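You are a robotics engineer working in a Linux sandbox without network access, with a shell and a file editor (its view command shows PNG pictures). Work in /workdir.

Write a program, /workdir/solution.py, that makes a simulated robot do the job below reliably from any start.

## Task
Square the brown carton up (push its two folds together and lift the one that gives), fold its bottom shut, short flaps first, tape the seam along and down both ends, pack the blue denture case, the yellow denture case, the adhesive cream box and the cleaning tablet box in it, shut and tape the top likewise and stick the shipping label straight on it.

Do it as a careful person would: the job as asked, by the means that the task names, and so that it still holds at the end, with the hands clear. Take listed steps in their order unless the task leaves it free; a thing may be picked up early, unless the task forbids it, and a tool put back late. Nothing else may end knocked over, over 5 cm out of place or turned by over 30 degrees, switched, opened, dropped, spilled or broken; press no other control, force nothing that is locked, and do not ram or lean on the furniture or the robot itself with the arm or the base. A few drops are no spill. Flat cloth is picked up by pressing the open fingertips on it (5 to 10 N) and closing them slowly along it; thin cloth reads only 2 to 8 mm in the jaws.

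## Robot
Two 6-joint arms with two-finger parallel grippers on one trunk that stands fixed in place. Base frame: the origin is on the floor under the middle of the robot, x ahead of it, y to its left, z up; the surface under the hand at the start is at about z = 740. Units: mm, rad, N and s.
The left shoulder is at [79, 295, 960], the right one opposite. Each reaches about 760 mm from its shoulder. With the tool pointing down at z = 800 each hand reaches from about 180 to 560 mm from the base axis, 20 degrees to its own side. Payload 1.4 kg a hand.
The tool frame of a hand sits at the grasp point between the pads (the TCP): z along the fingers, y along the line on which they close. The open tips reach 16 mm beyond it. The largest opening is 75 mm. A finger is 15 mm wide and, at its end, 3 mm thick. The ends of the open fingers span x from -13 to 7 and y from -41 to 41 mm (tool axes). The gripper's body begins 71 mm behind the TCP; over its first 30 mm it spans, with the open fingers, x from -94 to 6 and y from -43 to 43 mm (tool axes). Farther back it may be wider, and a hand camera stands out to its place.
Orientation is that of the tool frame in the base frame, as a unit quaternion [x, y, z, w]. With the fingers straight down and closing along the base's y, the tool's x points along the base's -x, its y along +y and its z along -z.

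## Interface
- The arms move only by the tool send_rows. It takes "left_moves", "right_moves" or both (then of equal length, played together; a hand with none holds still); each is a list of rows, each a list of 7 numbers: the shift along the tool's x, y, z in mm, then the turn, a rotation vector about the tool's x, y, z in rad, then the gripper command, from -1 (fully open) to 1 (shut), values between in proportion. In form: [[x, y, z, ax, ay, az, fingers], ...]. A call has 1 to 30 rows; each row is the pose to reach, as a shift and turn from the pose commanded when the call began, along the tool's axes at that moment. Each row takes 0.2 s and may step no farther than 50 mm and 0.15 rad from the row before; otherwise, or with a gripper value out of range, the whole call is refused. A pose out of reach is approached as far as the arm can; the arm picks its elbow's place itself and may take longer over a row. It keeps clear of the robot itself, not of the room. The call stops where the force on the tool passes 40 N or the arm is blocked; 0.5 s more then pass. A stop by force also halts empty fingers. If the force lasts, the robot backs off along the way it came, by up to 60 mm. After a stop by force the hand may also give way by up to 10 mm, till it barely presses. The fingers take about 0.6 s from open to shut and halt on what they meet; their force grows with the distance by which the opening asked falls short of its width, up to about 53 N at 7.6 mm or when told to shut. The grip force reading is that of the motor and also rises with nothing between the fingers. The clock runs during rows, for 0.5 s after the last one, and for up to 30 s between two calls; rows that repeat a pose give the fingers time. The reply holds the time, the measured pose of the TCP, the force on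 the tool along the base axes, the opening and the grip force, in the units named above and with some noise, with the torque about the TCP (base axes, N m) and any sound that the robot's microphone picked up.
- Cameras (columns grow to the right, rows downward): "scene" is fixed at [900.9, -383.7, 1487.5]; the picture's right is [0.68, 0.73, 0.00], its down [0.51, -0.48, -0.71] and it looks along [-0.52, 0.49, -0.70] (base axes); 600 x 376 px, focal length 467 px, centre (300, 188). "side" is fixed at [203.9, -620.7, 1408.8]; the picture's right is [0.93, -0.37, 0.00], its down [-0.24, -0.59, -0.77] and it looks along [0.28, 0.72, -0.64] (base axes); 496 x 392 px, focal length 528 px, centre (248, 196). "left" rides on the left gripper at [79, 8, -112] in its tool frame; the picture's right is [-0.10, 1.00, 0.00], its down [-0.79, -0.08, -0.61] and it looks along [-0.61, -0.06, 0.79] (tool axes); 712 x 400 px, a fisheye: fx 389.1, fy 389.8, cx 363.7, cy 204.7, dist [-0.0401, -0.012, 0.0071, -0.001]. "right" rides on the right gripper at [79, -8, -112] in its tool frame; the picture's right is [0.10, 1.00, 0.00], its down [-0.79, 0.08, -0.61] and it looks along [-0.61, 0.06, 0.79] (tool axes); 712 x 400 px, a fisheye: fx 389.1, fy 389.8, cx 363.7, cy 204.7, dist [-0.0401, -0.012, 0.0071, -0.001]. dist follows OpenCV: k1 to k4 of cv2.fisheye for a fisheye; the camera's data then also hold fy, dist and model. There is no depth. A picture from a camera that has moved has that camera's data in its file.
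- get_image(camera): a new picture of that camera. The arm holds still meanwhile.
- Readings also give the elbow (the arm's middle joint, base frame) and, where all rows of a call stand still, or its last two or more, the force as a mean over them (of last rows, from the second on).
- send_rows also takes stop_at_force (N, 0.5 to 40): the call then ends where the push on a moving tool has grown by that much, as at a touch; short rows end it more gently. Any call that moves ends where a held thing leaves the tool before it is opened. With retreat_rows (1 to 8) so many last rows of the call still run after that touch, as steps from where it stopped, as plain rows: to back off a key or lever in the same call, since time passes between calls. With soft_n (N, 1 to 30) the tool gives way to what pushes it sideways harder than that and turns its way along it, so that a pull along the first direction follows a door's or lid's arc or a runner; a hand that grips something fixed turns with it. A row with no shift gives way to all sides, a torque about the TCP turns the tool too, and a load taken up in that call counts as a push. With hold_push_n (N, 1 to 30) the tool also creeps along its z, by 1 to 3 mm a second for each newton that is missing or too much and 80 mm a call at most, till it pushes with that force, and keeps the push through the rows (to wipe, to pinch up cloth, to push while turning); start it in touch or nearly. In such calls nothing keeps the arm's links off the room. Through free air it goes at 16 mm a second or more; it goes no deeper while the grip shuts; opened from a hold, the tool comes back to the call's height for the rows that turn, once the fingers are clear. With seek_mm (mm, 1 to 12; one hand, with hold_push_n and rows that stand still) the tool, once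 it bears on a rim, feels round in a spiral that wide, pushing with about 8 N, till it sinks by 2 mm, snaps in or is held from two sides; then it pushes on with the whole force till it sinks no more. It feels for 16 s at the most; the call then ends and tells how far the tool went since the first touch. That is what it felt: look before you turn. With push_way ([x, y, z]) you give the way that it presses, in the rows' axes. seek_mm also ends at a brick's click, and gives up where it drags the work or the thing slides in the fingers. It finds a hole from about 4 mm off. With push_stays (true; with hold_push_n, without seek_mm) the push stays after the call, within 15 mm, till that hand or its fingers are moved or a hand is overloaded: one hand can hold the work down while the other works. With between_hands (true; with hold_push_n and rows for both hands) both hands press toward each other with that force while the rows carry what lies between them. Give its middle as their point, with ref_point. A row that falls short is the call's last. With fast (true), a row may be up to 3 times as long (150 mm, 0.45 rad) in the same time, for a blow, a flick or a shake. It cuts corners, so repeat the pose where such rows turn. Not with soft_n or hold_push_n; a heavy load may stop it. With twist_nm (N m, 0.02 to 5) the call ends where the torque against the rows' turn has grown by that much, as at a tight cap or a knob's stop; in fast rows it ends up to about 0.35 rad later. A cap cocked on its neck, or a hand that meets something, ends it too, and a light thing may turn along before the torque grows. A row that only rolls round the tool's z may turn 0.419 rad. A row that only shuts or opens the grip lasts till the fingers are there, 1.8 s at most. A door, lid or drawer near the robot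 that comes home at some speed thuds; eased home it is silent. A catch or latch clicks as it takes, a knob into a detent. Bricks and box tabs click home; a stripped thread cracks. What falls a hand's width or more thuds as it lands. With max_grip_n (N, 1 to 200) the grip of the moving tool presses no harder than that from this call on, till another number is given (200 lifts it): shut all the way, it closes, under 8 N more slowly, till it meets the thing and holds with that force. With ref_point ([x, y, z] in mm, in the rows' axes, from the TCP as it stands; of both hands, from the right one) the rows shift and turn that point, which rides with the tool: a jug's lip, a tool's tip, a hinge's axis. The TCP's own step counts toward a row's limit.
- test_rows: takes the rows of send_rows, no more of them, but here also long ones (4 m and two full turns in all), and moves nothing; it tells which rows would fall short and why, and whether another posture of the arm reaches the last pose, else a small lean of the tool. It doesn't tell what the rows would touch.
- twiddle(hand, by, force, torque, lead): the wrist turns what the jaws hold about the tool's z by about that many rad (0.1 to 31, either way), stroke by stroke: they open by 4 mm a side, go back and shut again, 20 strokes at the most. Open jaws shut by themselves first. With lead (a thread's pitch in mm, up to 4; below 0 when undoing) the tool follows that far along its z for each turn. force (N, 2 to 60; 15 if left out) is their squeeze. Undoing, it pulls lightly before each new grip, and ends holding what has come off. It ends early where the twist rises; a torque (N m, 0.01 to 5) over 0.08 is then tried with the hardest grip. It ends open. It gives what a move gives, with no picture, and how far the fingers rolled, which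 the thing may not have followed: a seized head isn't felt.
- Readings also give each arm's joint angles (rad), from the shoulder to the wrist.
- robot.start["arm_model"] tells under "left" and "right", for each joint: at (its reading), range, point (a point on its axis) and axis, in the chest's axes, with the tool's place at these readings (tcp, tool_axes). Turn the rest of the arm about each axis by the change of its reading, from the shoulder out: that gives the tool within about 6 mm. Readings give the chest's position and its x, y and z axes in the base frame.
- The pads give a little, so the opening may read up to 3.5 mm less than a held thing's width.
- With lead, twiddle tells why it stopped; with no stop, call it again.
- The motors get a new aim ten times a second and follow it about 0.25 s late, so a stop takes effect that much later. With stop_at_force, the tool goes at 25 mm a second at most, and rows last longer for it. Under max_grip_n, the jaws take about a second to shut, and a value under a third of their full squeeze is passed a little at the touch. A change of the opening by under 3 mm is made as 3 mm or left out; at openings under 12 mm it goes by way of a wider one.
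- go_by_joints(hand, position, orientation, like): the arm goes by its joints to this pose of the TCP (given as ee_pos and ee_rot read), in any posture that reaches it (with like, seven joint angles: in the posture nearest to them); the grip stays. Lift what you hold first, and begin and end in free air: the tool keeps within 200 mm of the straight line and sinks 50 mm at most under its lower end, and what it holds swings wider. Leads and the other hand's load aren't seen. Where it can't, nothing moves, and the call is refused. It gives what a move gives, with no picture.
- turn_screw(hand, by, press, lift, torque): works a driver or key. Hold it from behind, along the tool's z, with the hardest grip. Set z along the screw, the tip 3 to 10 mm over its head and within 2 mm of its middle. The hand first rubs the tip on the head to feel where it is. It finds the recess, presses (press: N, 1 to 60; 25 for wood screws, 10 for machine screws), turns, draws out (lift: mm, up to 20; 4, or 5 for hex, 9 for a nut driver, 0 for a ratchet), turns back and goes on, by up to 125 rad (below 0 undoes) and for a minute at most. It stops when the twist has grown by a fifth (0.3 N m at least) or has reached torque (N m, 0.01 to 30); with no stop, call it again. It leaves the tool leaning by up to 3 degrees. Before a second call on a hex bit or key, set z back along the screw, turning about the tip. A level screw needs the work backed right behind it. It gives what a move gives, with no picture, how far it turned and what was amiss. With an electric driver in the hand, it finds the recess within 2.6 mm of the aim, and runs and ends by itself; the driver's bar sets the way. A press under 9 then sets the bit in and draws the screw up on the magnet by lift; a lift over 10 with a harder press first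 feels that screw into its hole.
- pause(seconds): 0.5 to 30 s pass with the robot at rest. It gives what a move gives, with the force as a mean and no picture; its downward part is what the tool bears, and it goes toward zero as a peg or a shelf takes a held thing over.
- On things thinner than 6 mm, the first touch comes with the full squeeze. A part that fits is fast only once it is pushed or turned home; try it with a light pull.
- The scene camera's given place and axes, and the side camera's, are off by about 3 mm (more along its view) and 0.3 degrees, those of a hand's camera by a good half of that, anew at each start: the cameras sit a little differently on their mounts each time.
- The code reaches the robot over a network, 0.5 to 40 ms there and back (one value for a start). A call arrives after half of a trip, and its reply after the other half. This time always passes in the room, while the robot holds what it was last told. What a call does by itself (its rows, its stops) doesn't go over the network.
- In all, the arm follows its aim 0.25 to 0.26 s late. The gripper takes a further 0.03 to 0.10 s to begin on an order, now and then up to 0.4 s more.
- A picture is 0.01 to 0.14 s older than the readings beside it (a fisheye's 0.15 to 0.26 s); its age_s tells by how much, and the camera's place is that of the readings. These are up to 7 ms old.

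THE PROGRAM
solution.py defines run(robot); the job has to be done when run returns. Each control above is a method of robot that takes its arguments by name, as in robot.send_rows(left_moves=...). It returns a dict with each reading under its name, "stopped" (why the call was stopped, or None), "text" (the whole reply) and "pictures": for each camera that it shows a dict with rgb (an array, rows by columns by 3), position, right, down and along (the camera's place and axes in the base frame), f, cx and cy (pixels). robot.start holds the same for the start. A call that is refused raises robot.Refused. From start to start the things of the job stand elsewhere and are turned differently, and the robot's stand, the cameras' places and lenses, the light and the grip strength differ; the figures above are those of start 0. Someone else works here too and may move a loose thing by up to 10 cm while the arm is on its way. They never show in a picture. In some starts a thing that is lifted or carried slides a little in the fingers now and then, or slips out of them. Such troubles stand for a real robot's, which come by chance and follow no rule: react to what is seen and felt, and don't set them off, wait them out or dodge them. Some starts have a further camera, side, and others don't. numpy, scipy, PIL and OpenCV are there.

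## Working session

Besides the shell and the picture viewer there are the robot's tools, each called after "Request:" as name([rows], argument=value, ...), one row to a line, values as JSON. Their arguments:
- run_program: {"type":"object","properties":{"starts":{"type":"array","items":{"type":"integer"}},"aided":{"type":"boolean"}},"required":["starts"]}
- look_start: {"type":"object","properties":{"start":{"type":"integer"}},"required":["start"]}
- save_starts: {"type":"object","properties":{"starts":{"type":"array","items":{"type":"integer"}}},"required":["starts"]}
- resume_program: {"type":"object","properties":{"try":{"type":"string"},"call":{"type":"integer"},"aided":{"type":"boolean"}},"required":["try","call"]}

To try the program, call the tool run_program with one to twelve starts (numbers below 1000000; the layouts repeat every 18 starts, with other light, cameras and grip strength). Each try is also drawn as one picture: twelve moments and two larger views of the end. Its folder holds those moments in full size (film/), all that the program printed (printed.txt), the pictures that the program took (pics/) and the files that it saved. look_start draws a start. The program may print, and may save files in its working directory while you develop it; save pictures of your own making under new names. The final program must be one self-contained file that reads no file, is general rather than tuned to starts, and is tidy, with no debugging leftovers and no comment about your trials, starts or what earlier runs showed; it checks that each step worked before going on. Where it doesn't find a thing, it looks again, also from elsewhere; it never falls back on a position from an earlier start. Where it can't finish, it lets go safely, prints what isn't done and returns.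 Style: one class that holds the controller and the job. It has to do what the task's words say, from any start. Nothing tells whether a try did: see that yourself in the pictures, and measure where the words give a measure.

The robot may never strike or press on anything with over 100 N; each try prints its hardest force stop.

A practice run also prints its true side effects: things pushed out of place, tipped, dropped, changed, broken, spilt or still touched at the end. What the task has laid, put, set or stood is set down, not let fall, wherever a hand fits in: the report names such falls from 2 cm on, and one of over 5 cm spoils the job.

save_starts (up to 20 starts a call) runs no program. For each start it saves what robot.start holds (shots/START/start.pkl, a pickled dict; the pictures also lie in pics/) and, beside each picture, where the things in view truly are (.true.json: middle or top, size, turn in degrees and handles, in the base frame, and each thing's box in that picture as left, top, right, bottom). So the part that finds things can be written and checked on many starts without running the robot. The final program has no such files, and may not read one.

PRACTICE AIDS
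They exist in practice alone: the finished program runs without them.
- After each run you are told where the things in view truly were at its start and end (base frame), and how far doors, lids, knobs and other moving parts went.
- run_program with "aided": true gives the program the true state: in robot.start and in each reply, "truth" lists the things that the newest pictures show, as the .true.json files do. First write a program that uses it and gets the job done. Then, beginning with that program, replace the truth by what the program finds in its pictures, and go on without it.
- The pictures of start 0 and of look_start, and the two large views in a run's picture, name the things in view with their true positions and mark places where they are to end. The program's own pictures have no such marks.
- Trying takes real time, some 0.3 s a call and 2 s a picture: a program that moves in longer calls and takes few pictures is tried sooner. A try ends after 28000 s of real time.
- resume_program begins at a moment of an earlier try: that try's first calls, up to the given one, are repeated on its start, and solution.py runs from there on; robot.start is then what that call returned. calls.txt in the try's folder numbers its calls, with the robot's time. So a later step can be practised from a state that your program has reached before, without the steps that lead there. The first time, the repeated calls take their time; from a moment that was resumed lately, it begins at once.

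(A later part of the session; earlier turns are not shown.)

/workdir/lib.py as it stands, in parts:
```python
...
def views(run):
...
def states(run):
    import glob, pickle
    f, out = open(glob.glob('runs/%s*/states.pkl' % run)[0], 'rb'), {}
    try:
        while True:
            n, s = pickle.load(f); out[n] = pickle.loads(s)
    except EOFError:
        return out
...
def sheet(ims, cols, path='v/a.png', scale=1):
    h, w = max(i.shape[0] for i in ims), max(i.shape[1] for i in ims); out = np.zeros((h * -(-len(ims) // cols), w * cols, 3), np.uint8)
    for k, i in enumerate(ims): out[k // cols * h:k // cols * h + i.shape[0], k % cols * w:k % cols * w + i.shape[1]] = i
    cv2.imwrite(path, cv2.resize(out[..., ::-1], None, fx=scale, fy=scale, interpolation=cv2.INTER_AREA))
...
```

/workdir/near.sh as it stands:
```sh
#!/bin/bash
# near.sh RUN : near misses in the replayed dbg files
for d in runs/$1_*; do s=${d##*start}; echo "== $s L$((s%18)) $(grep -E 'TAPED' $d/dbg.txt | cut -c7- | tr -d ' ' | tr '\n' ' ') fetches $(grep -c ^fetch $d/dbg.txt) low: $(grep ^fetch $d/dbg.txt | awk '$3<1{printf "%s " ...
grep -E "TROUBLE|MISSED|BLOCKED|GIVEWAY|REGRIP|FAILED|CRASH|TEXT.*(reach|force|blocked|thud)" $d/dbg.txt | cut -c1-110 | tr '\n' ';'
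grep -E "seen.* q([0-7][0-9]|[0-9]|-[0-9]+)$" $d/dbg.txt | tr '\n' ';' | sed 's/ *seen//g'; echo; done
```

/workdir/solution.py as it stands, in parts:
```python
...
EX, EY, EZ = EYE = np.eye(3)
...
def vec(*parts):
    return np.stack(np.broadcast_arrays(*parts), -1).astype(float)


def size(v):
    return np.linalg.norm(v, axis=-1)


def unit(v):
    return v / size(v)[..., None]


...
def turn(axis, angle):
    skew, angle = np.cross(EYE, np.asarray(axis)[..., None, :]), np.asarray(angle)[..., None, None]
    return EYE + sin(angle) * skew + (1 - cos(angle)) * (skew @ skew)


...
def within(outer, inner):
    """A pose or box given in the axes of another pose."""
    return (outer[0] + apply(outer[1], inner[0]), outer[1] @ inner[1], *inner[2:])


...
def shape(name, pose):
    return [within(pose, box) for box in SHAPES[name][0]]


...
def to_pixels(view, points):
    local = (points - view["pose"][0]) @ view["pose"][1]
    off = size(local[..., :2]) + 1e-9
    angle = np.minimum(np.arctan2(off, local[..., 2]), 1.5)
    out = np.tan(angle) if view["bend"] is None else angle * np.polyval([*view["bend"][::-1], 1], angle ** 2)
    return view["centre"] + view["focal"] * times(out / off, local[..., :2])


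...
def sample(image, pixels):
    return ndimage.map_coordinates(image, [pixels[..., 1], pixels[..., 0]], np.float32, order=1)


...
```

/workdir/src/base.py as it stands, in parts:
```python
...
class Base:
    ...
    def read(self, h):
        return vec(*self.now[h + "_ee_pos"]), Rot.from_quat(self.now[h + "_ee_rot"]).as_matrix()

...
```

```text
truly, at the start (base frame, mm): blue denture case middle [552.0, 335.0, 758.0], turned -96.0 degrees; brown carton inside top [327.0, 265.0, 813.0], turned -93.0 degrees; yellow denture case middle [540.0, 86.0, 758.0], turned -99.0 degrees; adhesive cream box middle [329.0, -118.0, 752.0], turned 128.0 degrees; cleaning tablet box middle [440.0, -116.0, 757.0], turned -7.0 degrees; shipping label middle [540.0, -62.0, 815.0], turned -80.0 degrees; brown carton left bottom flap middle [290.0, 293.0, 748.0], turned to 0.0 degrees (shut 90.0, open 0.0); brown carton front bottom flap middle [285.0, 268.0, 742.0], turned to 0.0 degrees (shut 90.0, open 0.0); brown carton left wall middle [370.0, 288.0, 748.0], turned to 2.0 degrees (shut 90.0, open 0.0); brown carton right bottom flap middle [279.0, 103.0, 744.0], turned to -0.0 degrees (shut 90.0, open 0.0); brown carton back bottom flap middle [277.0, 128.0, 751.0], turned to 0.0 degrees (shut 90.0, open 0.0); brown carton back wall middle [360.0, 123.0, 751.0], turned to 178.0 degrees (shut 90.0, open 0.0); brown carton left top flap middle [450.0, 283.0, 748.0], turned to 0.0 degrees (shut 90.0, open 0.0); brown carton front top flap middle [452.0, 258.0, 742.0], turned to 0.0 degrees (shut 90.0, open 0.0); brown carton back top flap middle [444.0, 118.0, 751.0], turned to 0.0 degrees (shut 90.0, open 0.0); red tape gun middle [382.0, 508.0, 769.0], turned 8.0 degrees
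truly, at the end (base frame, mm): brown carton middle [381.0, 128.0, 790.0], turned 27.0 degrees; shipping label middle [414.0, 65.0, 840.0], turned -63.0 degrees; red tape gun middle [378.0, 508.0, 769.0], turned 8.0 degrees; brown carton front top flap middle [397.0, 96.0, 838.0], turned to 90.3 degrees (shut 90.0, open 0.0); brown carton left top flap middle [359.0, 36.0, 834.0], turned to 89.9 degrees (shut 90.0, open 0.0); brown carton right top flap middle [468.0, 91.0, 834.0], turned to 89.9 degrees (shut 90.0, open 0.0); door lever middle [9.0, 619.0, 1021.0], turned to -0.0 degrees (shut 0.0, open 40.0); brown carton back top flap middle [430.0, 32.0, 838.0], turned to 90.1 degrees (shut 90.0, open 0.0); brown carton left wall middle [327.0, 20.0, 790.0], turned to 89.5 degrees (shut 90.0, open 0.0); brown carton right wall middle [500.0, 108.0, 790.0], turned to 89.5 degrees (shut 90.0, open 0.0); brown carton back wall middle [447.0, 0.0, 790.0], turned to 90.5 degrees (shut 90.0, open 0.0)
truly, parts that move: brown carton left bottom flap turns from 90 (shut) to 0 (open) degrees: 0 at the start, 0 to 124.8 on the way, 89.7 at the end; brown carton front bottom flap turns from 90 (shut) to 0 (open) degrees: 0 at the start, -40.8 to 90.4 on the way, 90 at the end; brown carton left wall turns from 90 (shut) to 0 (open) degrees: 2 at the start, 2 to 135 on the way, 89.5 at the end; brown carton right bottom flap turns from 90 (shut) to 0 (open) degrees: -0 at the start, -0 to 125.2 on the way, 89.7 at the end; brown carton back bottom flap turns from 90 (shut) to 0 (open) degrees: 0 at the start, -40.9 to 90.1 on the way, 90 at the end; brown carton back wall turns from 90 (shut) to 0 (open) degrees: 178 at the start, 45 to 178 on the way, 90.5 at the end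; brown carton left top flap turns from 90 (shut) to 0 (open) degrees: 0 at the start, 0 to 129 on the way, 89.9 at the end; brown carton front top flap turns from 90 (shut) to 0 (open) degrees: 0 at the start, -40.3 to 90.4 on the way, 90.3 at the end

start 368: the program ran to its end; ended at 1441 s after 1037 calls; force stops 0; side effects: none; picture: runs/109_start368/film.png
truly, at the start (base frame, mm): blue denture case middle [607.0, 265.0, 758.0], turned -104.0 degrees; brown carton inside top [358.0, 228.0, 813.0], turned -87.0 degrees; yellow denture case middle [599.0, 162.0, 758.0], turned -87.0 degrees; adhesive cream box middle [420.0, -134.0, 752.0], turned -11.0 degrees; cleaning tablet box middle [599.0, 31.0, 757.0], turned -82.0 degrees; shipping label middle [543.0, -112.0, 815.0], turned -110.0 degrees; brown carton left bottom flap middle [319.0, 252.0, 748.0], turned to 0.0 degrees (shut 90.0, open 0.0); brown carton front bottom flap middle [316.0, 226.0, 742.0], turned to 0.0 degrees (shut 90.0, open 0.0); brown carton left wall middle [399.0, 255.0, 748.0], turned to 2.0 degrees (shut 90.0, open 0.0); brown carton back bottom flap middle [323.0, 87.0, 751.0], turned to 0.0 degrees (shut 90.0, open 0.0); brown carton left top flap middle [479.0, 259.0, 748.0], turned to 0.0 degrees (shut 90.0, open 0.0); brown carton front top flap middle [484.0, 234.0, 742.0], turned to 0.0 degrees (shut 90.0, open 0.0); brown carton back wall middle [407.0, 90.0, 751.0], turned to 178.0 degrees (shut 90.0, open 0.0); brown carton right bottom flap middle [328.0, 62.0, 744.0], turned to -0.0 degrees (shut 90.0, open 0.0); brown carton right wall middle [408.0, 65.0, 744.0], turned to 2.0 degrees (shut 90.0, open 0.0); brown carton back top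 flap middle [490.0, 94.0, 751.0], turned to 0.0 degrees (shut 90.0, open 0.0)
truly, at the end (base frame, mm): brown carton middle [369.0, 116.0, 790.0], turned 26.0 degrees; shipping label middle [408.0, 50.0, 840.0], turned -64.0 degrees; red tape gun middle [472.0, 461.0, 769.0], turned -5.0 degrees; brown carton front top flap middle [385.0, 84.0, 838.0], turned to 90.3 degrees (shut 90.0, open 0.0); brown carton right top flap middle [456.0, 79.0, 834.0], turned to 90.0 degrees (shut 90.0, open 0.0); brown carton right wall middle [488.0, 94.0, 790.0], turned to 89.7 degrees (shut 90.0, open 0.0); brown carton back top flap middle [418.0, 19.0, 838.0], turned to 90.2 degrees (shut 90.0, open 0.0); brown carton left wall middle [315.0, 9.0, 790.0], turned to 89.7 degrees (shut 90.0, open 0.0); door lever middle [81.0, 620.0, 1021.0], turned to -0.0 degrees (shut 0.0, open 40.0); brown carton back wall middle [433.0, -13.0, 790.0], turned to 90.3 degrees (shut 90.0, open 0.0); carton leaflet middle [767.0, 278.0, 873.0], turned -93.0 degrees
truly, parts that move: brown carton left bottom flap turns from 90 (shut) to 0 (open) degrees: 0 at the start, 0 to 122.3 on the way, 89.7 at the end; brown carton front bottom flap turns from 90 (shut) to 0 (open) degrees: 0 at the start, -40.6 to 90.3 on the way, 90.1 at the end; brown carton left wall turns from 90 (shut) to 0 (open) degrees: 2 at the start, 2 to 135 on the way, 89.7 at the end; brown carton back bottom flap turns from 90 (shut) to 0 (open) degrees: 0 at the start, -40.1 to 90 on the way, 90 at the end; brown carton left top flap turns from 90 (shut) to 0 (open) degrees: 0 at the start, 0 to 125.4 on the way, 90 at the end; brown carton front top flap turns from 90 (shut) to 0 (open) degrees: 0 at the start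, -40.7 to 90.3 on the way, 90.3 at the end; brown carton back wall turns from 90 (shut) to 0 (open) degrees: 178 at the start, 45 to 178 on the way, 90.3 at the end; brown carton right bottom flap turns from 90 (shut) to 0 (open) degrees: -0 at the start, -0 to 127.7 on the way, 89.7 at the end

start 371: the program ran to its end; ended at 1612 s after 1133 calls; force stops 0; side effects: none; picture: runs/109_start371/film.png
truly, at the start (base frame, mm): brown carton middle [448.0, 213.0, 742.0], turned -84.0 degrees; blue denture case middle [625.0, 256.0, 758.0], turned -80.0 degrees; brown carton inside top [406.0, 208.0, 813.0], turned -84.0 degrees; yellow denture case middle [636.0, 142.0, 758.0], turned -87.0 degrees; adhesive cream box middle [417.0, -96.0, 752.0], turned 42.0 degrees; cleaning tablet box middle [620.0, 37.0, 757.0], turned -95.0 degrees; shipping label middle [598.0, -124.0, 815.0], turned -84.0 degrees; brown carton left bottom flap middle [366.0, 230.0, 748.0], turned to 0.0 degrees (shut 90.0, open 0.0); brown carton left wall middle [446.0, 238.0, 748.0], turned to 2.0 degrees (shut 90.0, open 0.0); brown carton front bottom flap middle [365.0, 204.0, 742.0], turned to 0.0 degrees (shut 90.0, open 0.0); red tape gun middle [470.0, 428.0, 769.0], turned 11.0 degrees; brown carton left top flap middle [525.0, 246.0, 748.0], turned to 0.0 degrees (shut 90.0, open 0.0); brown carton front top flap middle [532.0, 221.0, 742.0], turned to 0.0 degrees (shut 90.0, open 0.0); brown carton back bottom flap middle [379.0, 65.0, 751.0], turned to 0.0 degrees (shut 90.0, open 0.0); brown carton back wall middle [463.0, 74.0, 751.0], turned to 178.0 degrees (shut 90.0, open 0.0); brown carton right bottom flap middle [386.0, 40.0, 744.0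], turned to -0.0 degrees (shut 90.0, open 0.0)
truly, at the end (base frame, mm): brown carton middle [391.0, 107.0, 790.0], turned 24.0 degrees; shipping label middle [422.0, 40.0, 840.0], turned -66.0 degrees; red tape gun middle [469.0, 428.0, 769.0], turned 11.0 degrees; brown carton front top flap middle [406.0, 75.0, 838.0], turned to 90.2 degrees (shut 90.0, open 0.0); brown carton right top flap middle [477.0, 67.0, 834.0], turned to 89.9 degrees (shut 90.0, open 0.0); brown carton right wall middle [509.0, 81.0, 790.0], turned to 89.7 degrees (shut 90.0, open 0.0); brown carton left top flap middle [365.0, 17.0, 834.0], turned to 89.9 degrees (shut 90.0, open 0.0); brown carton back top flap middle [436.0, 9.0, 838.0], turned to 90.0 degrees (shut 90.0, open 0.0); brown carton left wall middle [333.0, 2.0, 790.0], turned to 89.7 degrees (shut 90.0, open 0.0); brown carton back wall middle [451.0, -24.0, 790.0], turned to 90.3 degrees (shut 90.0, open 0.0); door lever middle [57.0, 531.0, 1021.0], turned to -0.0 degrees (shut 0.0, open 40.0); carton leaflet middle [775.0, 246.0, 873.0], turned -84.0 degrees
truly, parts that move: brown carton left bottom flap turns from 90 (shut) to 0 (open) degrees: 0 at the start, 0 to 125.4 on the way, 89.7 at the end; brown carton left wall turns from 90 (shut) to 0 (open) degrees: 2 at the start, 2 to 135 on the way, 89.7 at the end; brown carton front bottom flap turns from 90 (shut) to 0 (open) degrees: 0 at the start, -41 to 90.3 on the way, 89.9 at the end; brown carton left top flap turns from 90 (shut) to 0 (open) degrees: 0 at the start, 0 to 122.9 on the way, 89.9 at the end; brown carton front top flap turns from 90 (shut) to 0 (open) degrees: 0 at the start, -40.5 to 90.3 on the way, 90.2 at the end; brown carton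 back bottom flap turns from 90 (shut) to 0 (open) degrees: 0 at the start, -40.6 to 89.8 on the way, 89.8 at the end; brown carton back wall turns from 90 (shut) to 0 (open) degrees: 178 at the start, 45 to 178 on the way, 90.3 at the end; brown carton right bottom flap turns from 90 (shut) to 0 (open) degrees: -0 at the start, -0 to 128.1 on the way, 89.7 at the end

start 376: the program ran to its end; ended at 1533 s after 1139 calls; force stops 0; side effects: none; picture: runs/109_start376/film.png
truly, at the start (base frame, mm): brown carton middle [425.0, 140.0, 742.0], turned -97.0 degrees; blue denture case middle [597.0, 158.0, 758.0], turned 160.0 degrees; brown carton inside top [383.0, 145.0, 813.0], turned -97.0 degrees; yellow denture case middle [586.0, 47.0, 758.0], turned -73.0 degrees; adhesive cream box middle [305.0, -203.0, 752.0], turned -29.0 degrees; cleaning tablet box middle [580.0, -84.0, 757.0], turned -94.0 degrees; shipping label middle [499.0, -221.0, 815.0], turned -97.0 degrees; brown carton right bottom flap middle [327.0, -15.0, 744.0], turned to -0.0 degrees (shut 90.0, open 0.0); brown carton back bottom flap middle [326.0, 11.0, 751.0], turned to 0.0 degrees (shut 90.0, open 0.0); brown carton right wall middle [406.0, -24.0, 744.0], turned to 2.0 degrees (shut 90.0, open 0.0); brown carton back wall middle [409.0, 1.0, 751.0], turned to 178.0 degrees (shut 90.0, open 0.0); brown carton right top flap middle [485.0, -33.0, 744.0], turned to -0.0 degrees (shut 90.0, open 0.0); brown carton back top flap middle [492.0, -8.0, 751.0], turned to 0.0 degrees (shut 90.0, open 0.0); brown carton left bottom flap middle [349.0, 174.0, 748.0], turned to 0.0 degrees (shut 90.0, open 0.0); brown carton front bottom flap middle [342.0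, 150.0, 742.0], turned to 0.0 degrees (shut 90.0, open 0.0); label feeder middle [525.0, -224.0, 777.0], turned -97.0 degrees
truly, at the end (base frame, mm): brown carton middle [358.0, 97.0, 790.0], turned 28.0 degrees; shipping label middle [396.0, 34.0, 840.0], turned -62.0 degrees; brown carton front top flap middle [375.0, 66.0, 838.0], turned to 90.2 degrees (shut 90.0, open 0.0); brown carton right top flap middle [447.0, 63.0, 834.0], turned to 89.9 degrees (shut 90.0, open 0.0); brown carton right wall middle [478.0, 80.0, 790.0], turned to 88.7 degrees (shut 90.0, open 0.0); brown carton back top flap middle [411.0, 3.0, 838.0], turned to 90.0 degrees (shut 90.0, open 0.0); brown carton left top flap middle [338.0, 7.0, 834.0], turned to 89.9 degrees (shut 90.0, open 0.0); red tape gun middle [493.0, 347.0, 769.0], turned -2.0 degrees; brown carton back wall middle [428.0, -28.0, 790.0], turned to 91.3 degrees (shut 90.0, open 0.0); brown carton left wall middle [307.0, -11.0, 790.0], turned to 88.7 degrees (shut 90.0, open 0.0); door lever middle [112.0, 536.0, 1021.0], turned to -0.0 degrees (shut 0.0, open 40.0); carton leaflet middle [752.0, 102.0, 873.0], turned -97.0 degrees
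truly, parts that move: brown carton right bottom flap turns from 90 (shut) to 0 (open) degrees: -0 at the start, -0 to 129.3 on the way, 89.7 at the end; brown carton back bottom flap turns from 90 (shut) to 0 (open) degrees: 0 at the start, -39.8 to 90 on the way, 90 at the end; brown carton right wall turns from 90 (shut) to 0 (open) degrees: 2 at the start, 2 to 135 on the way, 88.7 at the end; brown carton back wall turns from 90 (shut) to 0 (open) degrees: 178 at the start, 45 to 178 on the way, 91.3 at the end; brown carton right top flap turns from 90 (shut) to 0 (open) degrees: -0 at the start, -0 to 131.9 on the way, 89.9 at the end; brown carton back top flap turns from 90 (shut) to 0 (open) degrees: 0 at the start, -41.1 to 90 on the way, 90 at the end; brown carton left bottom flap turns from 90 (shut) to 0 (open) degrees: 0 at the start, 0 to 127.5 on the way, 89.7 at the end; brown carton front bottom flap turns from 90 (shut) to 0 (open) degrees: 0 at the start, -41.6 to 90.3 on the way, 90.1 at the end

start 363: the program ran to its end; ended at 1652 s after 1190 calls; force stops 0; side effects: none; picture: runs/109_start363/film.png
truly, at the start (base frame, mm): blue denture case middle [545.0, 272.0, 758.0], turned -75.0 degrees; brown carton inside top [306.0, 206.0, 813.0], turned -76.0 degrees; yellow denture case middle [557.0, 115.0, 758.0], turned -71.0 degrees; adhesive cream box middle [379.0, -65.0, 752.0], turned 47.0 degrees; cleaning tablet box middle [660.0, -66.0, 757.0], turned 113.0 degrees; shipping label middle [522.0, -109.0, 815.0], turned -85.0 degrees; brown carton left wall middle [340.0, 241.0, 748.0], turned to 2.0 degrees (shut 90.0, open 0.0); brown carton left top flap middle [418.0, 260.0, 748.0], turned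 to 0.0 degrees (shut 90.0, open 0.0); brown carton left bottom flap middle [263.0, 221.0, 748.0], turned to 0.0 degrees (shut 90.0, open 0.0); brown carton front top flap middle [428.0, 237.0, 742.0], turned to 0.0 degrees (shut 90.0, open 0.0); brown carton front bottom flap middle [265.0, 196.0, 742.0], turned to 0.0 degrees (shut 90.0, open 0.0); brown carton back wall middle [381.0, 81.0, 751.0], turned to 178.0 degrees (shut 90.0, open 0.0); brown carton back top flap middle [462.0, 101.0, 751.0], turned to 0.0 degrees (shut 90.0, open 0.0); red tape gun middle [420.0, 433.0, 769.0], turned 4.0 degrees; brown carton back bottom flap middle [299.0, 60.0, 751.0], turned to 0.0 degrees (shut 90.0, open 0.0); brown carton right wall middle [387.0, 56.0, 744.0], turned to 2.0 degrees (shut 90.0, open 0.0)
truly, at the end (base frame, mm): brown carton middle [367.0, 99.0, 790.0], turned 27.0 degrees; shipping label middle [399.0, 33.0, 840.0], turned -63.0 degrees; red tape gun middle [416.0, 434.0, 769.0], turned 4.0 degrees; brown carton front top flap middle [383.0, 67.0, 838.0], turned to 90.3 degrees (shut 90.0, open 0.0); brown carton right top flap middle [454.0, 63.0, 834.0], turned to 89.9 degrees (shut 90.0, open 0.0); brown carton right wall middle [486.0, 79.0, 790.0], turned to 89.7 degrees (shut 90.0, open 0.0); brown carton left top flap middle [345.0, 7.0, 834.0], turned to 89.9 degrees (shut 90.0, open 0.0); brown carton back top flap middle [416.0, 3.0, 838.0], turned to 90.2 degrees (shut 90.0, open 0.0); brown carton left wall middle [313.0, -9.0, 790.0], turned to 89.7 degrees (shut 90.0, open 0.0); brown carton back wall middle [432.0, -29.0, 790.0], turned to 90.3 degrees (shut 90.0, open 0.0); door lever middle [-7.0, 556.0, 1021.0], turned to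 -0.0 degrees (shut 0.0, open 40.0); carton leaflet middle [707.0, 262.0, 873.0], turned -85.0 degrees
truly, parts that move: brown carton left wall turns from 90 (shut) to 0 (open) degrees: 2 at the start, 2 to 135 on the way, 89.7 at the end; brown carton left top flap turns from 90 (shut) to 0 (open) degrees: 0 at the start, 0 to 129.4 on the way, 89.9 at the end; brown carton left bottom flap turns from 90 (shut) to 0 (open) degrees: 0 at the start, 0 to 124 on the way, 89.7 at the end; brown carton front top flap turns from 90 (shut) to 0 (open) degrees: 0 at the start, -40.4 to 90.3 on the way, 90.3 at the end; brown carton front bottom flap turns from 90 (shut) to 0 (open) degrees: 0 at the start, -40.6 to 90.4 on the way, 90.2 at the end; brown carton back wall turns from 90 (shut) to 0 (open) degrees: 178 at the start, 45 to 178 on the way, 90.3 at the end; brown carton back top flap turns from 90 (shut) to 0 (open) degrees: 0 at the start, -40.4 to 90.3 on the way, 90.2 at the end; brown carton back bottom flap turns from 90 (shut) to 0 (open) degrees: 0 at the start, -40.3 to 90.3 on the way, 90 at the end

start 372: the program ran to its end; ended at 1542 s after 1098 calls; force stops 0; side effects: none; picture: runs/109_start372/film.png
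truly, at the start (base frame, mm): brown carton middle [288.0, 381.0, 742.0], turned -59.0 degrees; blue denture case middle [419.0, 524.0, 758.0], turned -60.0 degrees; brown carton inside top [252.0, 359.0, 813.0], turned -59.0 degrees; yellow denture case middle [497.0, 419.0, 758.0], turned -50.0 degrees; adhesive cream box middle [444.0, 98.0, 752.0], turned -81.0 degrees; cleaning tablet box middle [572.0, 327.0, 757.0], turned 71.0 degrees; shipping label middle [563.0, 124.0, 815.0], turned -70.0 degrees; red tape gun middle [197.0, 561.0, 769.0], turned 45.0 degrees; brown carton left wall middle [275.0, 402.0, 748.0], turned to 2.0 degrees (shut 90.0, open 0.0); brown carton left bottom flap middle [206.0, 361.0, 748.0], turned to 0.0 degrees (shut 90.0, open 0.0); brown carton left top flap middle [343.0, 444.0, 748.0], turned to 0.0 degrees (shut 90.0, open 0.0); brown carton front bottom flap middle [216.0, 337.0, 742.0], turned to 0.0 degrees (shut 90.0, open 0.0); brown carton front top flap middle [359.0, 424.0, 742.0], turned to 0.0 degrees (shut 90.0, open 0.0); door lever middle [-189.0, 413.0, 1021.0], turned to -0.0 degrees (shut 0.0, open 40.0); brown carton back wall middle [360.0, 261.0, 751.0], turned to 178.0 degrees (shut 90.0, open 0.0); brown carton back bottom flap middle [289.0, 218.0, 751.0], turned to 0.0 degrees (shut 90.0, open 0.0)
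truly, at the end (base frame, mm): brown carton middle [368.0, 254.0, 790.0], turned 29.0 degrees; cleaning tablet box middle [361.0, 210.0, 764.0], turned -152.0 degrees; shipping label middle [404.0, 191.0, 840.0], turned -62.0 degrees; red tape gun middle [202.0, 568.0, 769.0], turned 46.0 degrees; brown carton front top flap middle [385.0, 223.0, 838.0], turned to 90.2 degrees (shut 90.0, open 0.0); brown carton left top flap middle [350.0, 162.0, 834.0], turned to 89.9 degrees (shut 90.0, open 0.0); brown carton left wall middle [318.0, 145.0, 790.0], turned to 89.8 degrees (shut 90.0, open 0.0); brown carton back top flap middle [421.0, 160.0, 838.0], turned to 89.6 degrees (shut 90.0, open 0.0); brown carton right top flap middle [457.0, 221.0, 834.0], turned to 89.9 degrees (shut 90.0, open 0.0); brown carton right wall middle [488.0, 239.0, 790.0], turned to 89.8 degrees (shut 90.0, open 0.0); brown carton back wall middle [438.0, 129.0, 790.0], turned to 90.2 degrees (shut 90.0, open 0.0); door lever middle [-189.0, 413.0, 1021.0], turned to -0.0 degrees (shut 0.0, open 40.0); carton leaflet middle [592.0, 571.0, 873.0], turned -48.0 degrees
truly, parts that move: brown carton left wall turns from 90 (shut) to 0 (open) degrees: 2 at the start, 2 to 135 on the way, 89.8 at the end; brown carton left bottom flap turns from 90 (shut) to 0 (open) degrees: 0 at the start, 0 to 122.2 on the way, 89.7 at the end; brown carton left top flap turns from 90 (shut) to 0 (open) degrees: 0 at the start, 0 to 127.1 on the way, 89.9 at the end; brown carton front bottom flap turns from 90 (shut) to 0 (open) degrees: 0 at the start, -40.7 to 90.3 on the way, 90.1 at the end; brown carton front top flap turns from 90 (shut) to 0 (open) degrees: 0 at the start, -40.8 to 90.4 on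 the way, 90.2 at the end; door lever turns from 0 (shut) to 40 (open) degrees: -0 at the start, -0 to -0 on the way, -0 at the end; brown carton back wall turns from 90 (shut) to 0 (open) degrees: 178 at the start, 45 to 178 on the way, 90.2 at the end; brown carton back bottom flap turns from 90 (shut) to 0 (open) degrees: 0 at the start, -45.1 to 89.9 on the way, 89.9 at the end

start 375: the program ran to its end; ended at 1476 s after 1051 calls; force stops 0; side effects: none; picture: runs/109_start375/film.png
truly, at the start (base frame, mm): brown carton middle [302.0, 140.0, 742.0], turned -83.0 degrees; blue denture case middle [500.0, 223.0, 758.0], turned -108.0 degrees; brown carton inside top [260.0, 135.0, 813.0], turned -83.0 degrees; yellow denture case middle [506.0, 123.0, 758.0], turned 10.0 degrees; adhesive cream box middle [371.0, -131.0, 752.0], turned 11.0 degrees; cleaning tablet box middle [504.0, -69.0, 757.0], turned 49.0 degrees; shipping label middle [497.0, -210.0, 815.0], turned -112.0 degrees; red tape gun middle [355.0, 354.0, 769.0], turned 4.0 degrees; brown carton left top flap middle [378.0, 174.0, 748.0], turned to 0.0 degrees (shut 90.0, open 0.0); brown carton left wall middle [299.0, 165.0, 748.0], turned to 2.0 degrees (shut 90.0, open 0.0); brown carton front top flap middle [385.0, 150.0, 742.0], turned to 0.0 degrees (shut 90.0, open 0.0); brown carton left bottom flap middle [219.0, 155.0, 748.0], turned to 0.0 degrees (shut 90.0, open 0.0); brown carton front bottom flap middle [218.0, 130.0, 742.0], turned to 0.0 degrees (shut 90.0, open 0.0); brown carton back top flap middle [402.0, 11.0, 751.0], turned to 0.0 degrees (shut 90.0, open 0.0); brown carton back wall middle [318.0, 1.0, 751.0], turned to 178.0 degrees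 (shut 90.0, open 0.0); brown carton right top flap middle [401.0, -14.0, 744.0], turned to -0.0 degrees (shut 90.0, open 0.0)
truly, at the end (base frame, mm): brown carton middle [373.0, 93.0, 790.0], turned 23.0 degrees; shipping label middle [405.0, 25.0, 840.0], turned -68.0 degrees; red tape gun middle [353.0, 356.0, 769.0], turned 4.0 degrees; brown carton front top flap middle [386.0, 60.0, 838.0], turned to 90.2 degrees (shut 90.0, open 0.0); brown carton left top flap middle [344.0, 3.0, 834.0], turned to 89.9 degrees (shut 90.0, open 0.0); brown carton left wall middle [311.0, -11.0, 790.0], turned to 89.9 degrees (shut 90.0, open 0.0); brown carton right top flap middle [457.0, 50.0, 834.0], turned to 89.9 degrees (shut 90.0, open 0.0); brown carton back top flap middle [414.0, -7.0, 838.0], turned to 90.0 degrees (shut 90.0, open 0.0); brown carton right wall middle [490.0, 64.0, 790.0], turned to 89.9 degrees (shut 90.0, open 0.0); brown carton back wall middle [428.0, -40.0, 790.0], turned to 90.1 degrees (shut 90.0, open 0.0); door lever middle [-26.0, 502.0, 1021.0], turned to -0.0 degrees (shut 0.0, open 40.0)
truly, parts that move: brown carton left top flap turns from 90 (shut) to 0 (open) degrees: 0 at the start, 0 to 121.9 on the way, 89.9 at the end; brown carton left wall turns from 90 (shut) to 0 (open) degrees: 2 at the start, 2 to 135 on the way, 89.9 at the end; brown carton front top flap turns from 90 (shut) to 0 (open) degrees: 0 at the start, -40.3 to 90.3 on the way, 90.2 at the end; brown carton left bottom flap turns from 90 (shut) to 0 (open) degrees: 0 at the start, 0 to 122.9 on the way, 89.7 at the end; brown carton front bottom flap turns from 90 (shut) to 0 (open) degrees: 0 at the start, -41.6 to 90.3 on the way, 90 at the end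; brown carton back top flap turns from 90 (shut) to 0 (open) degrees: 0 at the start, -40.4 to 90 on the way, 90 at the end; brown carton back wall turns from 90 (shut) to 0 (open) degrees: 178 at the start, 45 to 178 on the way, 90.1 at the end; brown carton right top flap turns from 90 (shut) to 0 (open) degrees: -0 at the start, -0 to 120.1 on the way, 89.9 at the end

start 367: the program ran to its end; ended at 1661 s after 1230 calls; force stops 0; side effects: none; picture: runs/109_start367/film.png
truly, at the start (base frame, mm): blue denture case middle [660.0, 177.0, 758.0], turned 103.0 degrees; brown carton inside top [397.0, 88.0, 813.0], turned -77.0 degrees; yellow denture case middle [657.0, -69.0, 758.0], turned -80.0 degrees; adhesive cream box middle [512.0, -220.0, 752.0], turned -176.0 degrees; cleaning tablet box middle [394.0, -278.0, 757.0], turned -178.0 degrees; shipping label middle [666.0, -229.0, 815.0], turned -113.0 degrees; brown carton left bottom flap middle [355.0, 103.0, 748.0], turned to 0.0 degrees (shut 90.0, open 0.0); brown carton front bottom flap middle [357.0, 78.0, 742.0], turned to 0.0 degrees (shut 90.0, open 0.0); brown carton back bottom flap middle [388.0, -58.0, 751.0], turned to 0.0 degrees (shut 90.0, open 0.0); brown carton left wall middle [432.0, 122.0, 748.0], turned to 2.0 degrees (shut 90.0, open 0.0); brown carton back wall middle [470.0, -39.0, 751.0], turned to 178.0 degrees (shut 90.0, open 0.0); brown carton left top flap middle [510.0, 140.0, 748.0], turned to 0.0 degrees (shut 90.0, open 0.0); brown carton front top flap middle [520.0, 116.0, 742.0], turned to 0.0 degrees (shut 90.0, open 0.0); brown carton back top flap middle [552.0, -20.0, 751.0], turned to 0.0 degrees (shut 90.0, open 0.0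); red tape gun middle [519.0, 323.0, 769.0], turned 3.0 degrees; door lever middle [148.0, 471.0, 1021.0], turned to -0.0 degrees (shut 0.0, open 40.0)
truly, at the end (base frame, mm): brown carton middle [418.0, 60.0, 790.0], turned 21.0 degrees; shipping label middle [444.0, -9.0, 840.0], turned -69.0 degrees; brown carton front top flap middle [431.0, 27.0, 838.0], turned to 90.2 degrees (shut 90.0, open 0.0); brown carton right top flap middle [501.0, 16.0, 834.0], turned to 89.9 degrees (shut 90.0, open 0.0); brown carton back top flap middle [457.0, -40.0, 838.0], turned to 89.9 degrees (shut 90.0, open 0.0); brown carton left top flap middle [387.0, -29.0, 834.0], turned to 89.9 degrees (shut 90.0, open 0.0); brown carton right wall middle [534.0, 28.0, 790.0], turned to 89.9 degrees (shut 90.0, open 0.0); red tape gun middle [517.0, 324.0, 769.0], turned 2.0 degrees; brown carton left wall middle [354.0, -42.0, 790.0], turned to 89.9 degrees (shut 90.0, open 0.0); brown carton back wall middle [470.0, -74.0, 790.0], turned to 90.1 degrees (shut 90.0, open 0.0); door lever middle [148.0, 471.0, 1021.0], turned to -0.0 degrees (shut 0.0, open 40.0); carton leaflet middle [820.0, 106.0, 873.0], turned -92.0 degrees
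truly, parts that move: brown carton left bottom flap turns from 90 (shut) to 0 (open) degrees: 0 at the start, 0 to 125 on the way, 89.7 at the end; brown carton front bottom flap turns from 90 (shut) to 0 (open) degrees: 0 at the start, -40.8 to 90.3 on the way, 90.2 at the end; brown carton back bottom flap turns from 90 (shut) to 0 (open) degrees: 0 at the start, -40.2 to 90.1 on the way, 90 at the end; brown carton left wall turns from 90 (shut) to 0 (open) degrees: 2 at the start, 2 to 135 on the way, 89.9 at the end; brown carton back wall turns from 90 (shut) to 0 (open) degrees: 178 at the start, 45 to 178 on the way, 90.1 at the end; brown carton left top flap turns from 90 (shut) to 0 (open) degrees: 0 at the start, 0 to 119.4 on the way, 89.9 at the end; brown carton front top flap turns from 90 (shut) to 0 (open) degrees: 0 at the start, -40 to 90.3 on the way, 90.2 at the end; brown carton back top flap turns from 90 (shut) to 0 (open) degrees: 0 at the start, -40.6 to 90 on the way, 89.9 at the end

start 373: the program ran to its end; ended at 1672 s after 1171 calls; force stops 0; side effects: none; picture: runs/109_start373/film.png
truly, at the start (base frame, mm): blue denture case middle [607.0, 269.0, 758.0], turned -48.0 degrees; brown carton inside top [363.0, 169.0, 813.0], turned -82.0 degrees; yellow denture case middle [635.0, 148.0, 758.0], turned -91.0 degrees; adhesive cream box middle [548.0, -145.0, 752.0], turned 93.0 degrees; cleaning tablet box middle [643.0, 52.0, 757.0], turned 2.0 degrees; shipping label middle [632.0, -140.0, 815.0], turned -106.0 degrees; brown carton left bottom flap middle [322.0, 189.0, 748.0], turned to 0.0 degrees (shut 90.0, open 0.0); brown carton left wall middle [401.0, 200.0, 748.0], turned to 2.0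 degrees (shut 90.0, open 0.0); brown carton front bottom flap middle [321.0, 164.0, 742.0], turned to 0.0 degrees (shut 90.0, open 0.0); brown carton left top flap middle [480.0, 211.0, 748.0], turned to 0.0 degrees (shut 90.0, open 0.0); brown carton front top flap middle [488.0, 187.0, 742.0], turned to 0.0 degrees (shut 90.0, open 0.0); brown carton back bottom flap middle [340.0, 25.0, 751.0], turned to 0.0 degrees (shut 90.0, open 0.0); brown carton back wall middle [424.0, 37.0, 751.0], turned to 178.0 degrees (shut 90.0, open 0.0); brown carton right bottom flap middle [348.0, 1.0, 744.0], turned to -0.0 degrees (shut 90.0, open 0.0); brown carton right wall middle [427.0, 11.0, 744.0], turned to 2.0 degrees (shut 90.0, open 0.0); brown carton back top flap middle [507.0, 48.0, 751.0], turned to 0.0 degrees (shut 90.0, open 0.0)
truly, at the end (base frame, mm): brown carton middle [403.0, 105.0, 790.0], turned 22.0 degrees; shipping label middle [430.0, 41.0, 840.0], turned -69.0 degrees; brown carton front top flap middle [416.0, 72.0, 838.0], turned to 90.3 degrees (shut 90.0, open 0.0); red tape gun middle [500.0, 453.0, 769.0], turned 9.0 degrees; brown carton right top flap middle [486.0, 61.0, 834.0], turned to 89.9 degrees (shut 90.0, open 0.0); brown carton right wall middle [519.0, 74.0, 790.0], turned to 89.8 degrees (shut 90.0, open 0.0); brown carton left top flap middle [372.0, 16.0, 834.0], turned to 89.9 degrees (shut 90.0, open 0.0); brown carton back top flap middle [443.0, 5.0, 838.0], turned to 90.3 degrees (shut 90.0, open 0.0); brown carton left wall middle [339.0, 3.0, 790.0], turned to 89.8 degrees (shut 90.0, open 0.0); brown carton back wall middle [456.0, -28.0, 790.0], turned to 90.2 degrees (shut 90.0, open 0.0); door lever middle [92.0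, 557.0, 1021.0], turned to -0.0 degrees (shut 0.0, open 40.0); carton leaflet middle [802.0, 237.0, 873.0], turned -88.0 degrees
truly, parts that move: brown carton left bottom flap turns from 90 (shut) to 0 (open) degrees: 0 at the start, 0 to 121.7 on the way, 89.7 at the end; brown carton left wall turns from 90 (shut) to 0 (open) degrees: 2 at the start, 2 to 135 on the way, 89.8 at the end; brown carton front bottom flap turns from 90 (shut) to 0 (open) degrees: 0 at the start, -41 to 90.3 on the way, 90 at the end; brown carton left top flap turns from 90 (shut) to 0 (open) degrees: 0 at the start, 0 to 110.7 on the way, 89.9 at the end; brown carton front top flap turns from 90 (shut) to 0 (open) degrees: 0 at the start, -39.9 to 90.3 on the way, 90.3 at the end; brown carton back bottom flap turns from 90 (shut) to 0 (open) degrees: 0 at the start, -40.8 to 90 on the way, 90 at the end; brown carton back wall turns from 90 (shut) to 0 (open) degrees: 178 at the start, 45 to 178 on the way, 90.2 at the end; brown carton right bottom flap turns from 90 (shut) to 0 (open) degrees: -0 at the start, -0 to 126.9 on the way, 89.7 at the end
```

```bash
cd /workdir; cat runs/109_*/printed.txt; export OMP_NUM_THREADS=1; ls -d runs/109_* | xargs -P 2 -n 1 python3 replay.py src/dev_108.py > /tmp/rp_all.txt 2>&1; grep -c same /tmp/rp_all.txt; ./near.sh 109
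```

```text
Still running in the background as job /tmp/bash_jobs.1000/f7d84c450287 (pid 6829).
```

```bash
cat /tmp/bash_jobs.1000/f7d84c450287/stdout
```

```text
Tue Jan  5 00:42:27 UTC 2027
12
== 360 L0 rr/rr/rrrrrrrr/rr/S rr/rr/rrrrrrrr/r/r,S,rS  fetches 2 low: 
 688 carton q76;
== 362 L2 rr/rrr/rrrrrrrr/rr/rS rr/rrr/rrrrrrrr/rr/S  fetches 0 low: 

== 363 L3 r/rrr/rr/rrr/rrrrrrrr/rr/S rr/rrr/rrrrrrrr/rr/r,S,rS  fetches 2 low: -10.7 -12.3 
MISSED 74.3; 584 yellow q64;
== 365 L5 rr/rr/rrrrrrrr/rr/rS r/S,rrr/r/rrr/rrrrrrrr/rr/S  fetches 0 low: 
 651 adhesi q74;
== 366 L6 rr/rrr/rrrrrrrr/rr/S rr/rr/rrrrrrrr/rr/rS,rS  fetches 0 low: 
 591 yellow q53;
== 367 L7 rr/rr/rrrrrrrr/r/S rr/rr/rrrrrrrr/r/rS rr/rr/rrrrrrrr/rrr/S,rS  fetches 2 low: -3.7 

== 368 L8 rr/rr/rrrrrrrr/rrr/S r/S,rrr/rr/rrr/rrrrrrrr/rr/S,rS  fetches 0 low: 
TEXT 605 left hand out of reach, approached as far as the arm can: row 1 (row 1: the arm can't take that pose ;
== 371 L11 rr/rr/rrrrrrrr/rr/rS rr/rrr/rrrrrrrr/rr/r,S,rS,r,S  fetches 3 low: 

== 372 L12 /rrr/rr/rrrr/rrrrrrrr/rr/S rr/rr/rrrrrrrr/rr/rS  fetches 0 low: 
BLOCKED 329 28.4;STAGE 365 556s REGRIP;MISSED 0.0;BLOCKED 849 29.5; 682 yellow q59;
== 373 L13 rr/rr/rrrrrrrr/r/rS /rr/rr/rrr/rrrrrrrr/rr/S,rS  fetches 3 low: 
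BLOCKED 894 25.8; 730 adhesi q47;
== 375 L15 rr/rr/rrrrrrrr/r/rS rr/rrr/rrrrrrrr/rr/r,S,rS,r,S  fetches 0 low: 

== 376 L16 rr/rrr/rrrrrrrr/rr/S rr/rr/rrrrrrr/r/rS,rS rr/rrr/rrrrrrrr/rr/S  fetches 0 low: 
```

```bash
cd /workdir; cp solution.py /tmp/sol_keep.py; cp src/dev_108.py solution.py; cat > t_ends.py <<'EOF'
"""t_ends.py RUN... : the finished carton's ends and top, rectified from the best stored views -> v/a.png"""
from lib import *
import glob, re
tiles=[]
for d in sorted(sum((glob.glob('runs/%s*'%r) for r in sys.argv[1:]),[])):
    run=d[5:]; St=states(run); V=views(run); txt=open(d+'/dbg.txt').read()
    after=int(re.findall(r'seen (\d+) carton',txt[txt.rindex('TAPED'):])[0])-4; row_=[]
    for name,pts,nrm,first in (('near',vec(-98,*np.meshgrid(np.arange(55,-55,-1.),np.arange(58,-56,-1.))),-EX,after),
                         ('top',vec(*np.meshgrid(np.arange(-105,105,1.4),np.arange(79.5,-80,-1.4)),50),EZ,V[-1]['call']-60),
                         ('far',vec(98,*np.meshgrid(np.arange(-55,55,1.),np.arange(58,-56,-1.))),EX,after)):
        best=(-9,np.zeros((*pts.shape[:2],3),np.uint8))
        for v in V:
            if v['call']<first: continue
            c=St[min(v['call']+5,max(St))]['at']['carton']; P=within(c,(pts,EYE))[0]; px=to_pixels(v,P).astype(np.float32); ray=v['pose'][0]-P.mean((0,1))
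            s=(unit(ray)@c[1]@nrm)*sample(v['clear'],px[::6,::6]).mean()**3*v['focal'][0]/size(ray)
            if s>best[0]: best=(s,cv2.remap(v['rgb'],px[...,0],px[...,1],cv2.INTER_CUBIC))
        im=best[1].astype(float); row_.append(np.uint8((im*150/np.median(im[...,0]).clip(30)).clip(0,255)))
    t=np.hstack(row_+[np.zeros((114,8,3),np.uint8)]); cv2.putText(t,run[-3:],(2,108),0,0.5,(255,255,255),2); tiles.append(np.vstack([t,t[:5]*0]))
sheet(tiles,4)
EOF
time python3 t_ends.py 108 109; cp /tmp/sol_keep.py solution.py
```

```text
real	1m18.455s
user	1m7.657s
sys	0m5.657s
```

View /workdir/v/a.png

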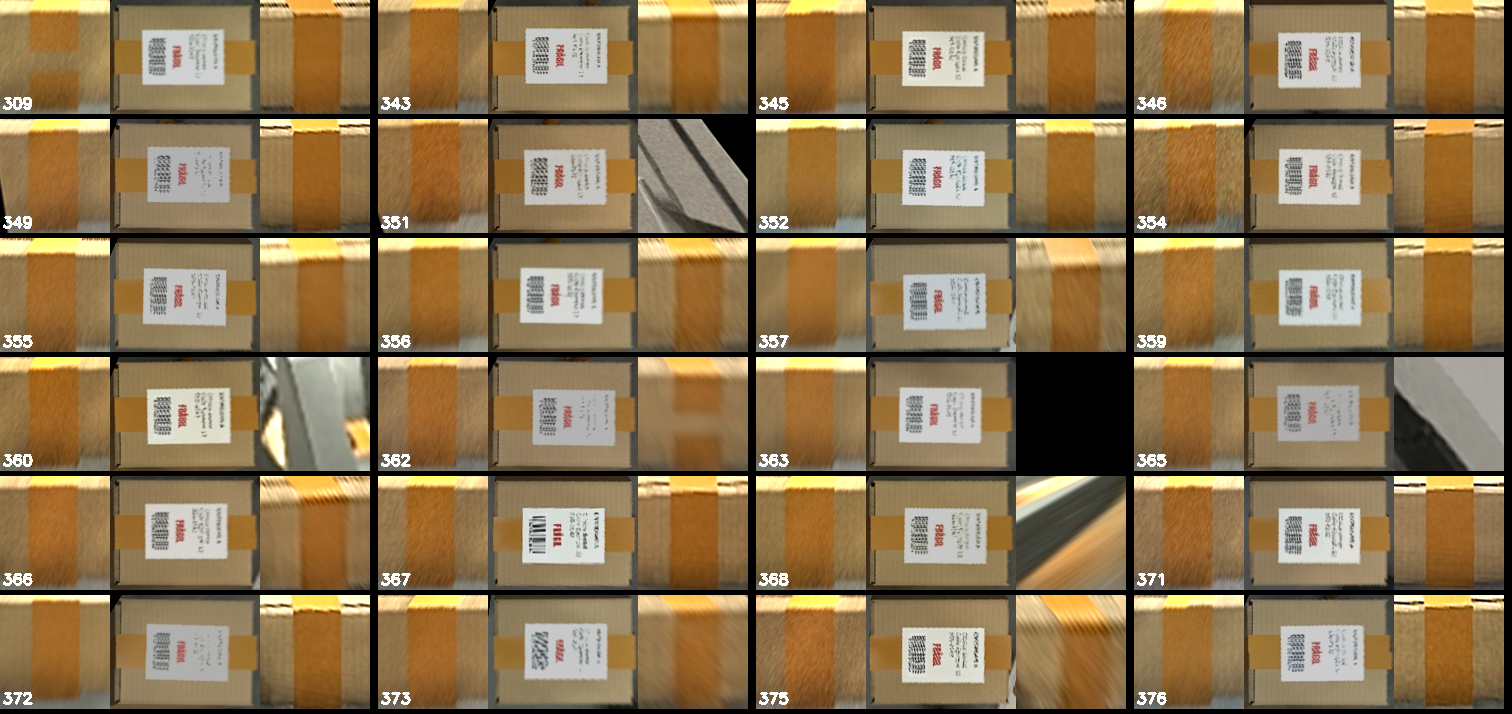

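```bash
cd /workdir; cp src/dev_108.py solution.py; cat > t_ends2.py <<'EOF'
"""t_ends2.py RUN... : both ends with the bottom strip alone -> v/a.png"""
from lib import *
import glob, re
tiles=[]
for d in sorted(sum((glob.glob('runs/%s*'%r) for r in sys.argv[1:]),[])):
    run=d[5:]; St=states(run); V=views(run); txt=open(d+'/dbg.txt').read()
    head=txt[:txt.index('\nplan ')]; k=head.rindex('TAPED')
    after=int(re.findall(r'seen (\d+) carton',head[k:])[0])
    rows_=re.findall(r'tape \|l \[ *(-?\d+)\. +(-?\d+)\. +(-?\d+)\.\].*F \[ *(-?\d+)',head[head[:k].rindex('held'):k])
    near=[int(z) for x,y,z,f in rows_ if int(x)<-100 and int(z)<25]; far=[int(z) for x,y,z,f in rows_ if int(x)>100 and int(z)<25]
    print(run[-3:],near,far,head[k:].split('\n')[0][6:].replace(' ',''))
    row_=[]
    for pts,nrm in ((vec(-98,*np.meshgrid(np.arange(45,-45,-1.),np.arange(58,-56,-1.))),-EX),(vec(98,*np.meshgrid(np.arange(-45,45,1.),np.arange(58,-56,-1.))),EX)):
        best=(0.03,np.zeros((*pts.shape[:2],3),np.uint8))
        for v in V:
            s5=St[min(v['call']+(5 if v['call']<=after else 0),max(St))]
            if v['call']<after-4 or len(s5['load'])==4: continue
            c=s5['at']['carton']
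            if c[1][2,2]<0.9: continue
            if s5['lower'].min()>70: c=c[0],c[1]@turn(EX,180)
            P=within(c,(pts,EYE))[0]; px=to_pixels(v,P).astype(np.float32); ray=v['pose'][0]-P.mean((0,1))
            s=(unit(ray)@c[1]@nrm)*sample(v['clear'],px[::6,::6]).mean()**3*v['focal'][0]/size(ray)
            if s>best[0]: best=(s,cv2.remap(v['rgb'],px[...,0],px[...,1],cv2.INTER_CUBIC))
        im=best[1].astype(float); row_.append(np.uint8((im*150/np.median(im[...,0]).clip(30)).clip(0,255)))
    t=np.hstack(row_+[np.zeros((114,8,3),np.uint8)]); cv2.putText(t,run[-3:],(2,108),0,0.5,(255,255,255),2); t[58,::3]=255; tiles.append(np.vstack([t,t[:5]*0]))
sheet(tiles,6)
EOF
python3 t_ends2.py 108 109; cp /tmp/sol_keep.py solution.py
```

```text
309 [13, 8, 11] [16, 10] rr/rrr/rrrrrrrr/rr/S
343 [10, 12, 11] [15, 14] rr/rrr/rrrrrrrr/rr/rS
345 [12, 6, 8] [14, 12] rr/rrr/rrrrrrrr/rr/rS
346 [13, 9, 9] [16, 11] rr/rrr/rrrrrrrr/rr/rS
349 [13, 9, 9] [14, 10] rr/rr/rrrrrrrr/rr/S
351 [10, 8, 12] [17, 11] rr/rrr/rrrrrrrr/rr/rS
352 [13, 7, 10] [17, 10] rr/rrr/rrrrrrrr/r/rS
354 [13, 8, 10] [13, 11] r/rrr/rrr/rrrr/rrrrrrrr/rrr/S
355 [12, 9, 10] [16, 11] rr/rr/rrrrrrrr/rr/S
356 [13, 10, 8] [16, 12] rr/rr/rrrrrrrr/rr/rS
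357 [11, 9, 8] [16, 10] r/S,rr/rr/rr/rrrrrrrr/r/rS
359 [12, 9, 11] [15, 11] rr/rr/rrrrrrrr/rr/S
360 [12, 12, 11] [15, 12] rr/rr/rrrrrrrr/rr/S
362 [12, 10, 9] [16, 12] rr/rrr/rrrrrrrr/rr/rS
363 [12, 9, 8] [16, 10] r/rrr/rr/rrr/rrrrrrrr/rr/S
365 [10, 8, 11] [16, 13] rr/rr/rrrrrrrr/rr/rS
366 [10, 12, 12] [15, 11] rr/rrr/rrrrrrrr/rr/S
367 [12, 9, 13] [23, 20, 11] rr/rr/rrrrrrrr/r/rS
368 [13, 10, 13] [12, 10] rr/rr/rrrrrrrr/rrr/S
371 [11, 10, 11] [14, 12] rr/rr/rrrrrrrr/rr/rS
372 [13, 12, 11] [18, 12] /rrr/rr/rrrr/rrrrrrrr/rr/S
373 [13, 9, 9] [17, 10] rr/rr/rrrrrrrr/r/rS
375 [12, 12, 11] [18, 9] rr/rr/rrrrrrrr/r/rS
376 [12, 11, 9] [19, 10] rr/rrr/rrrrrrrr/rr/S
```

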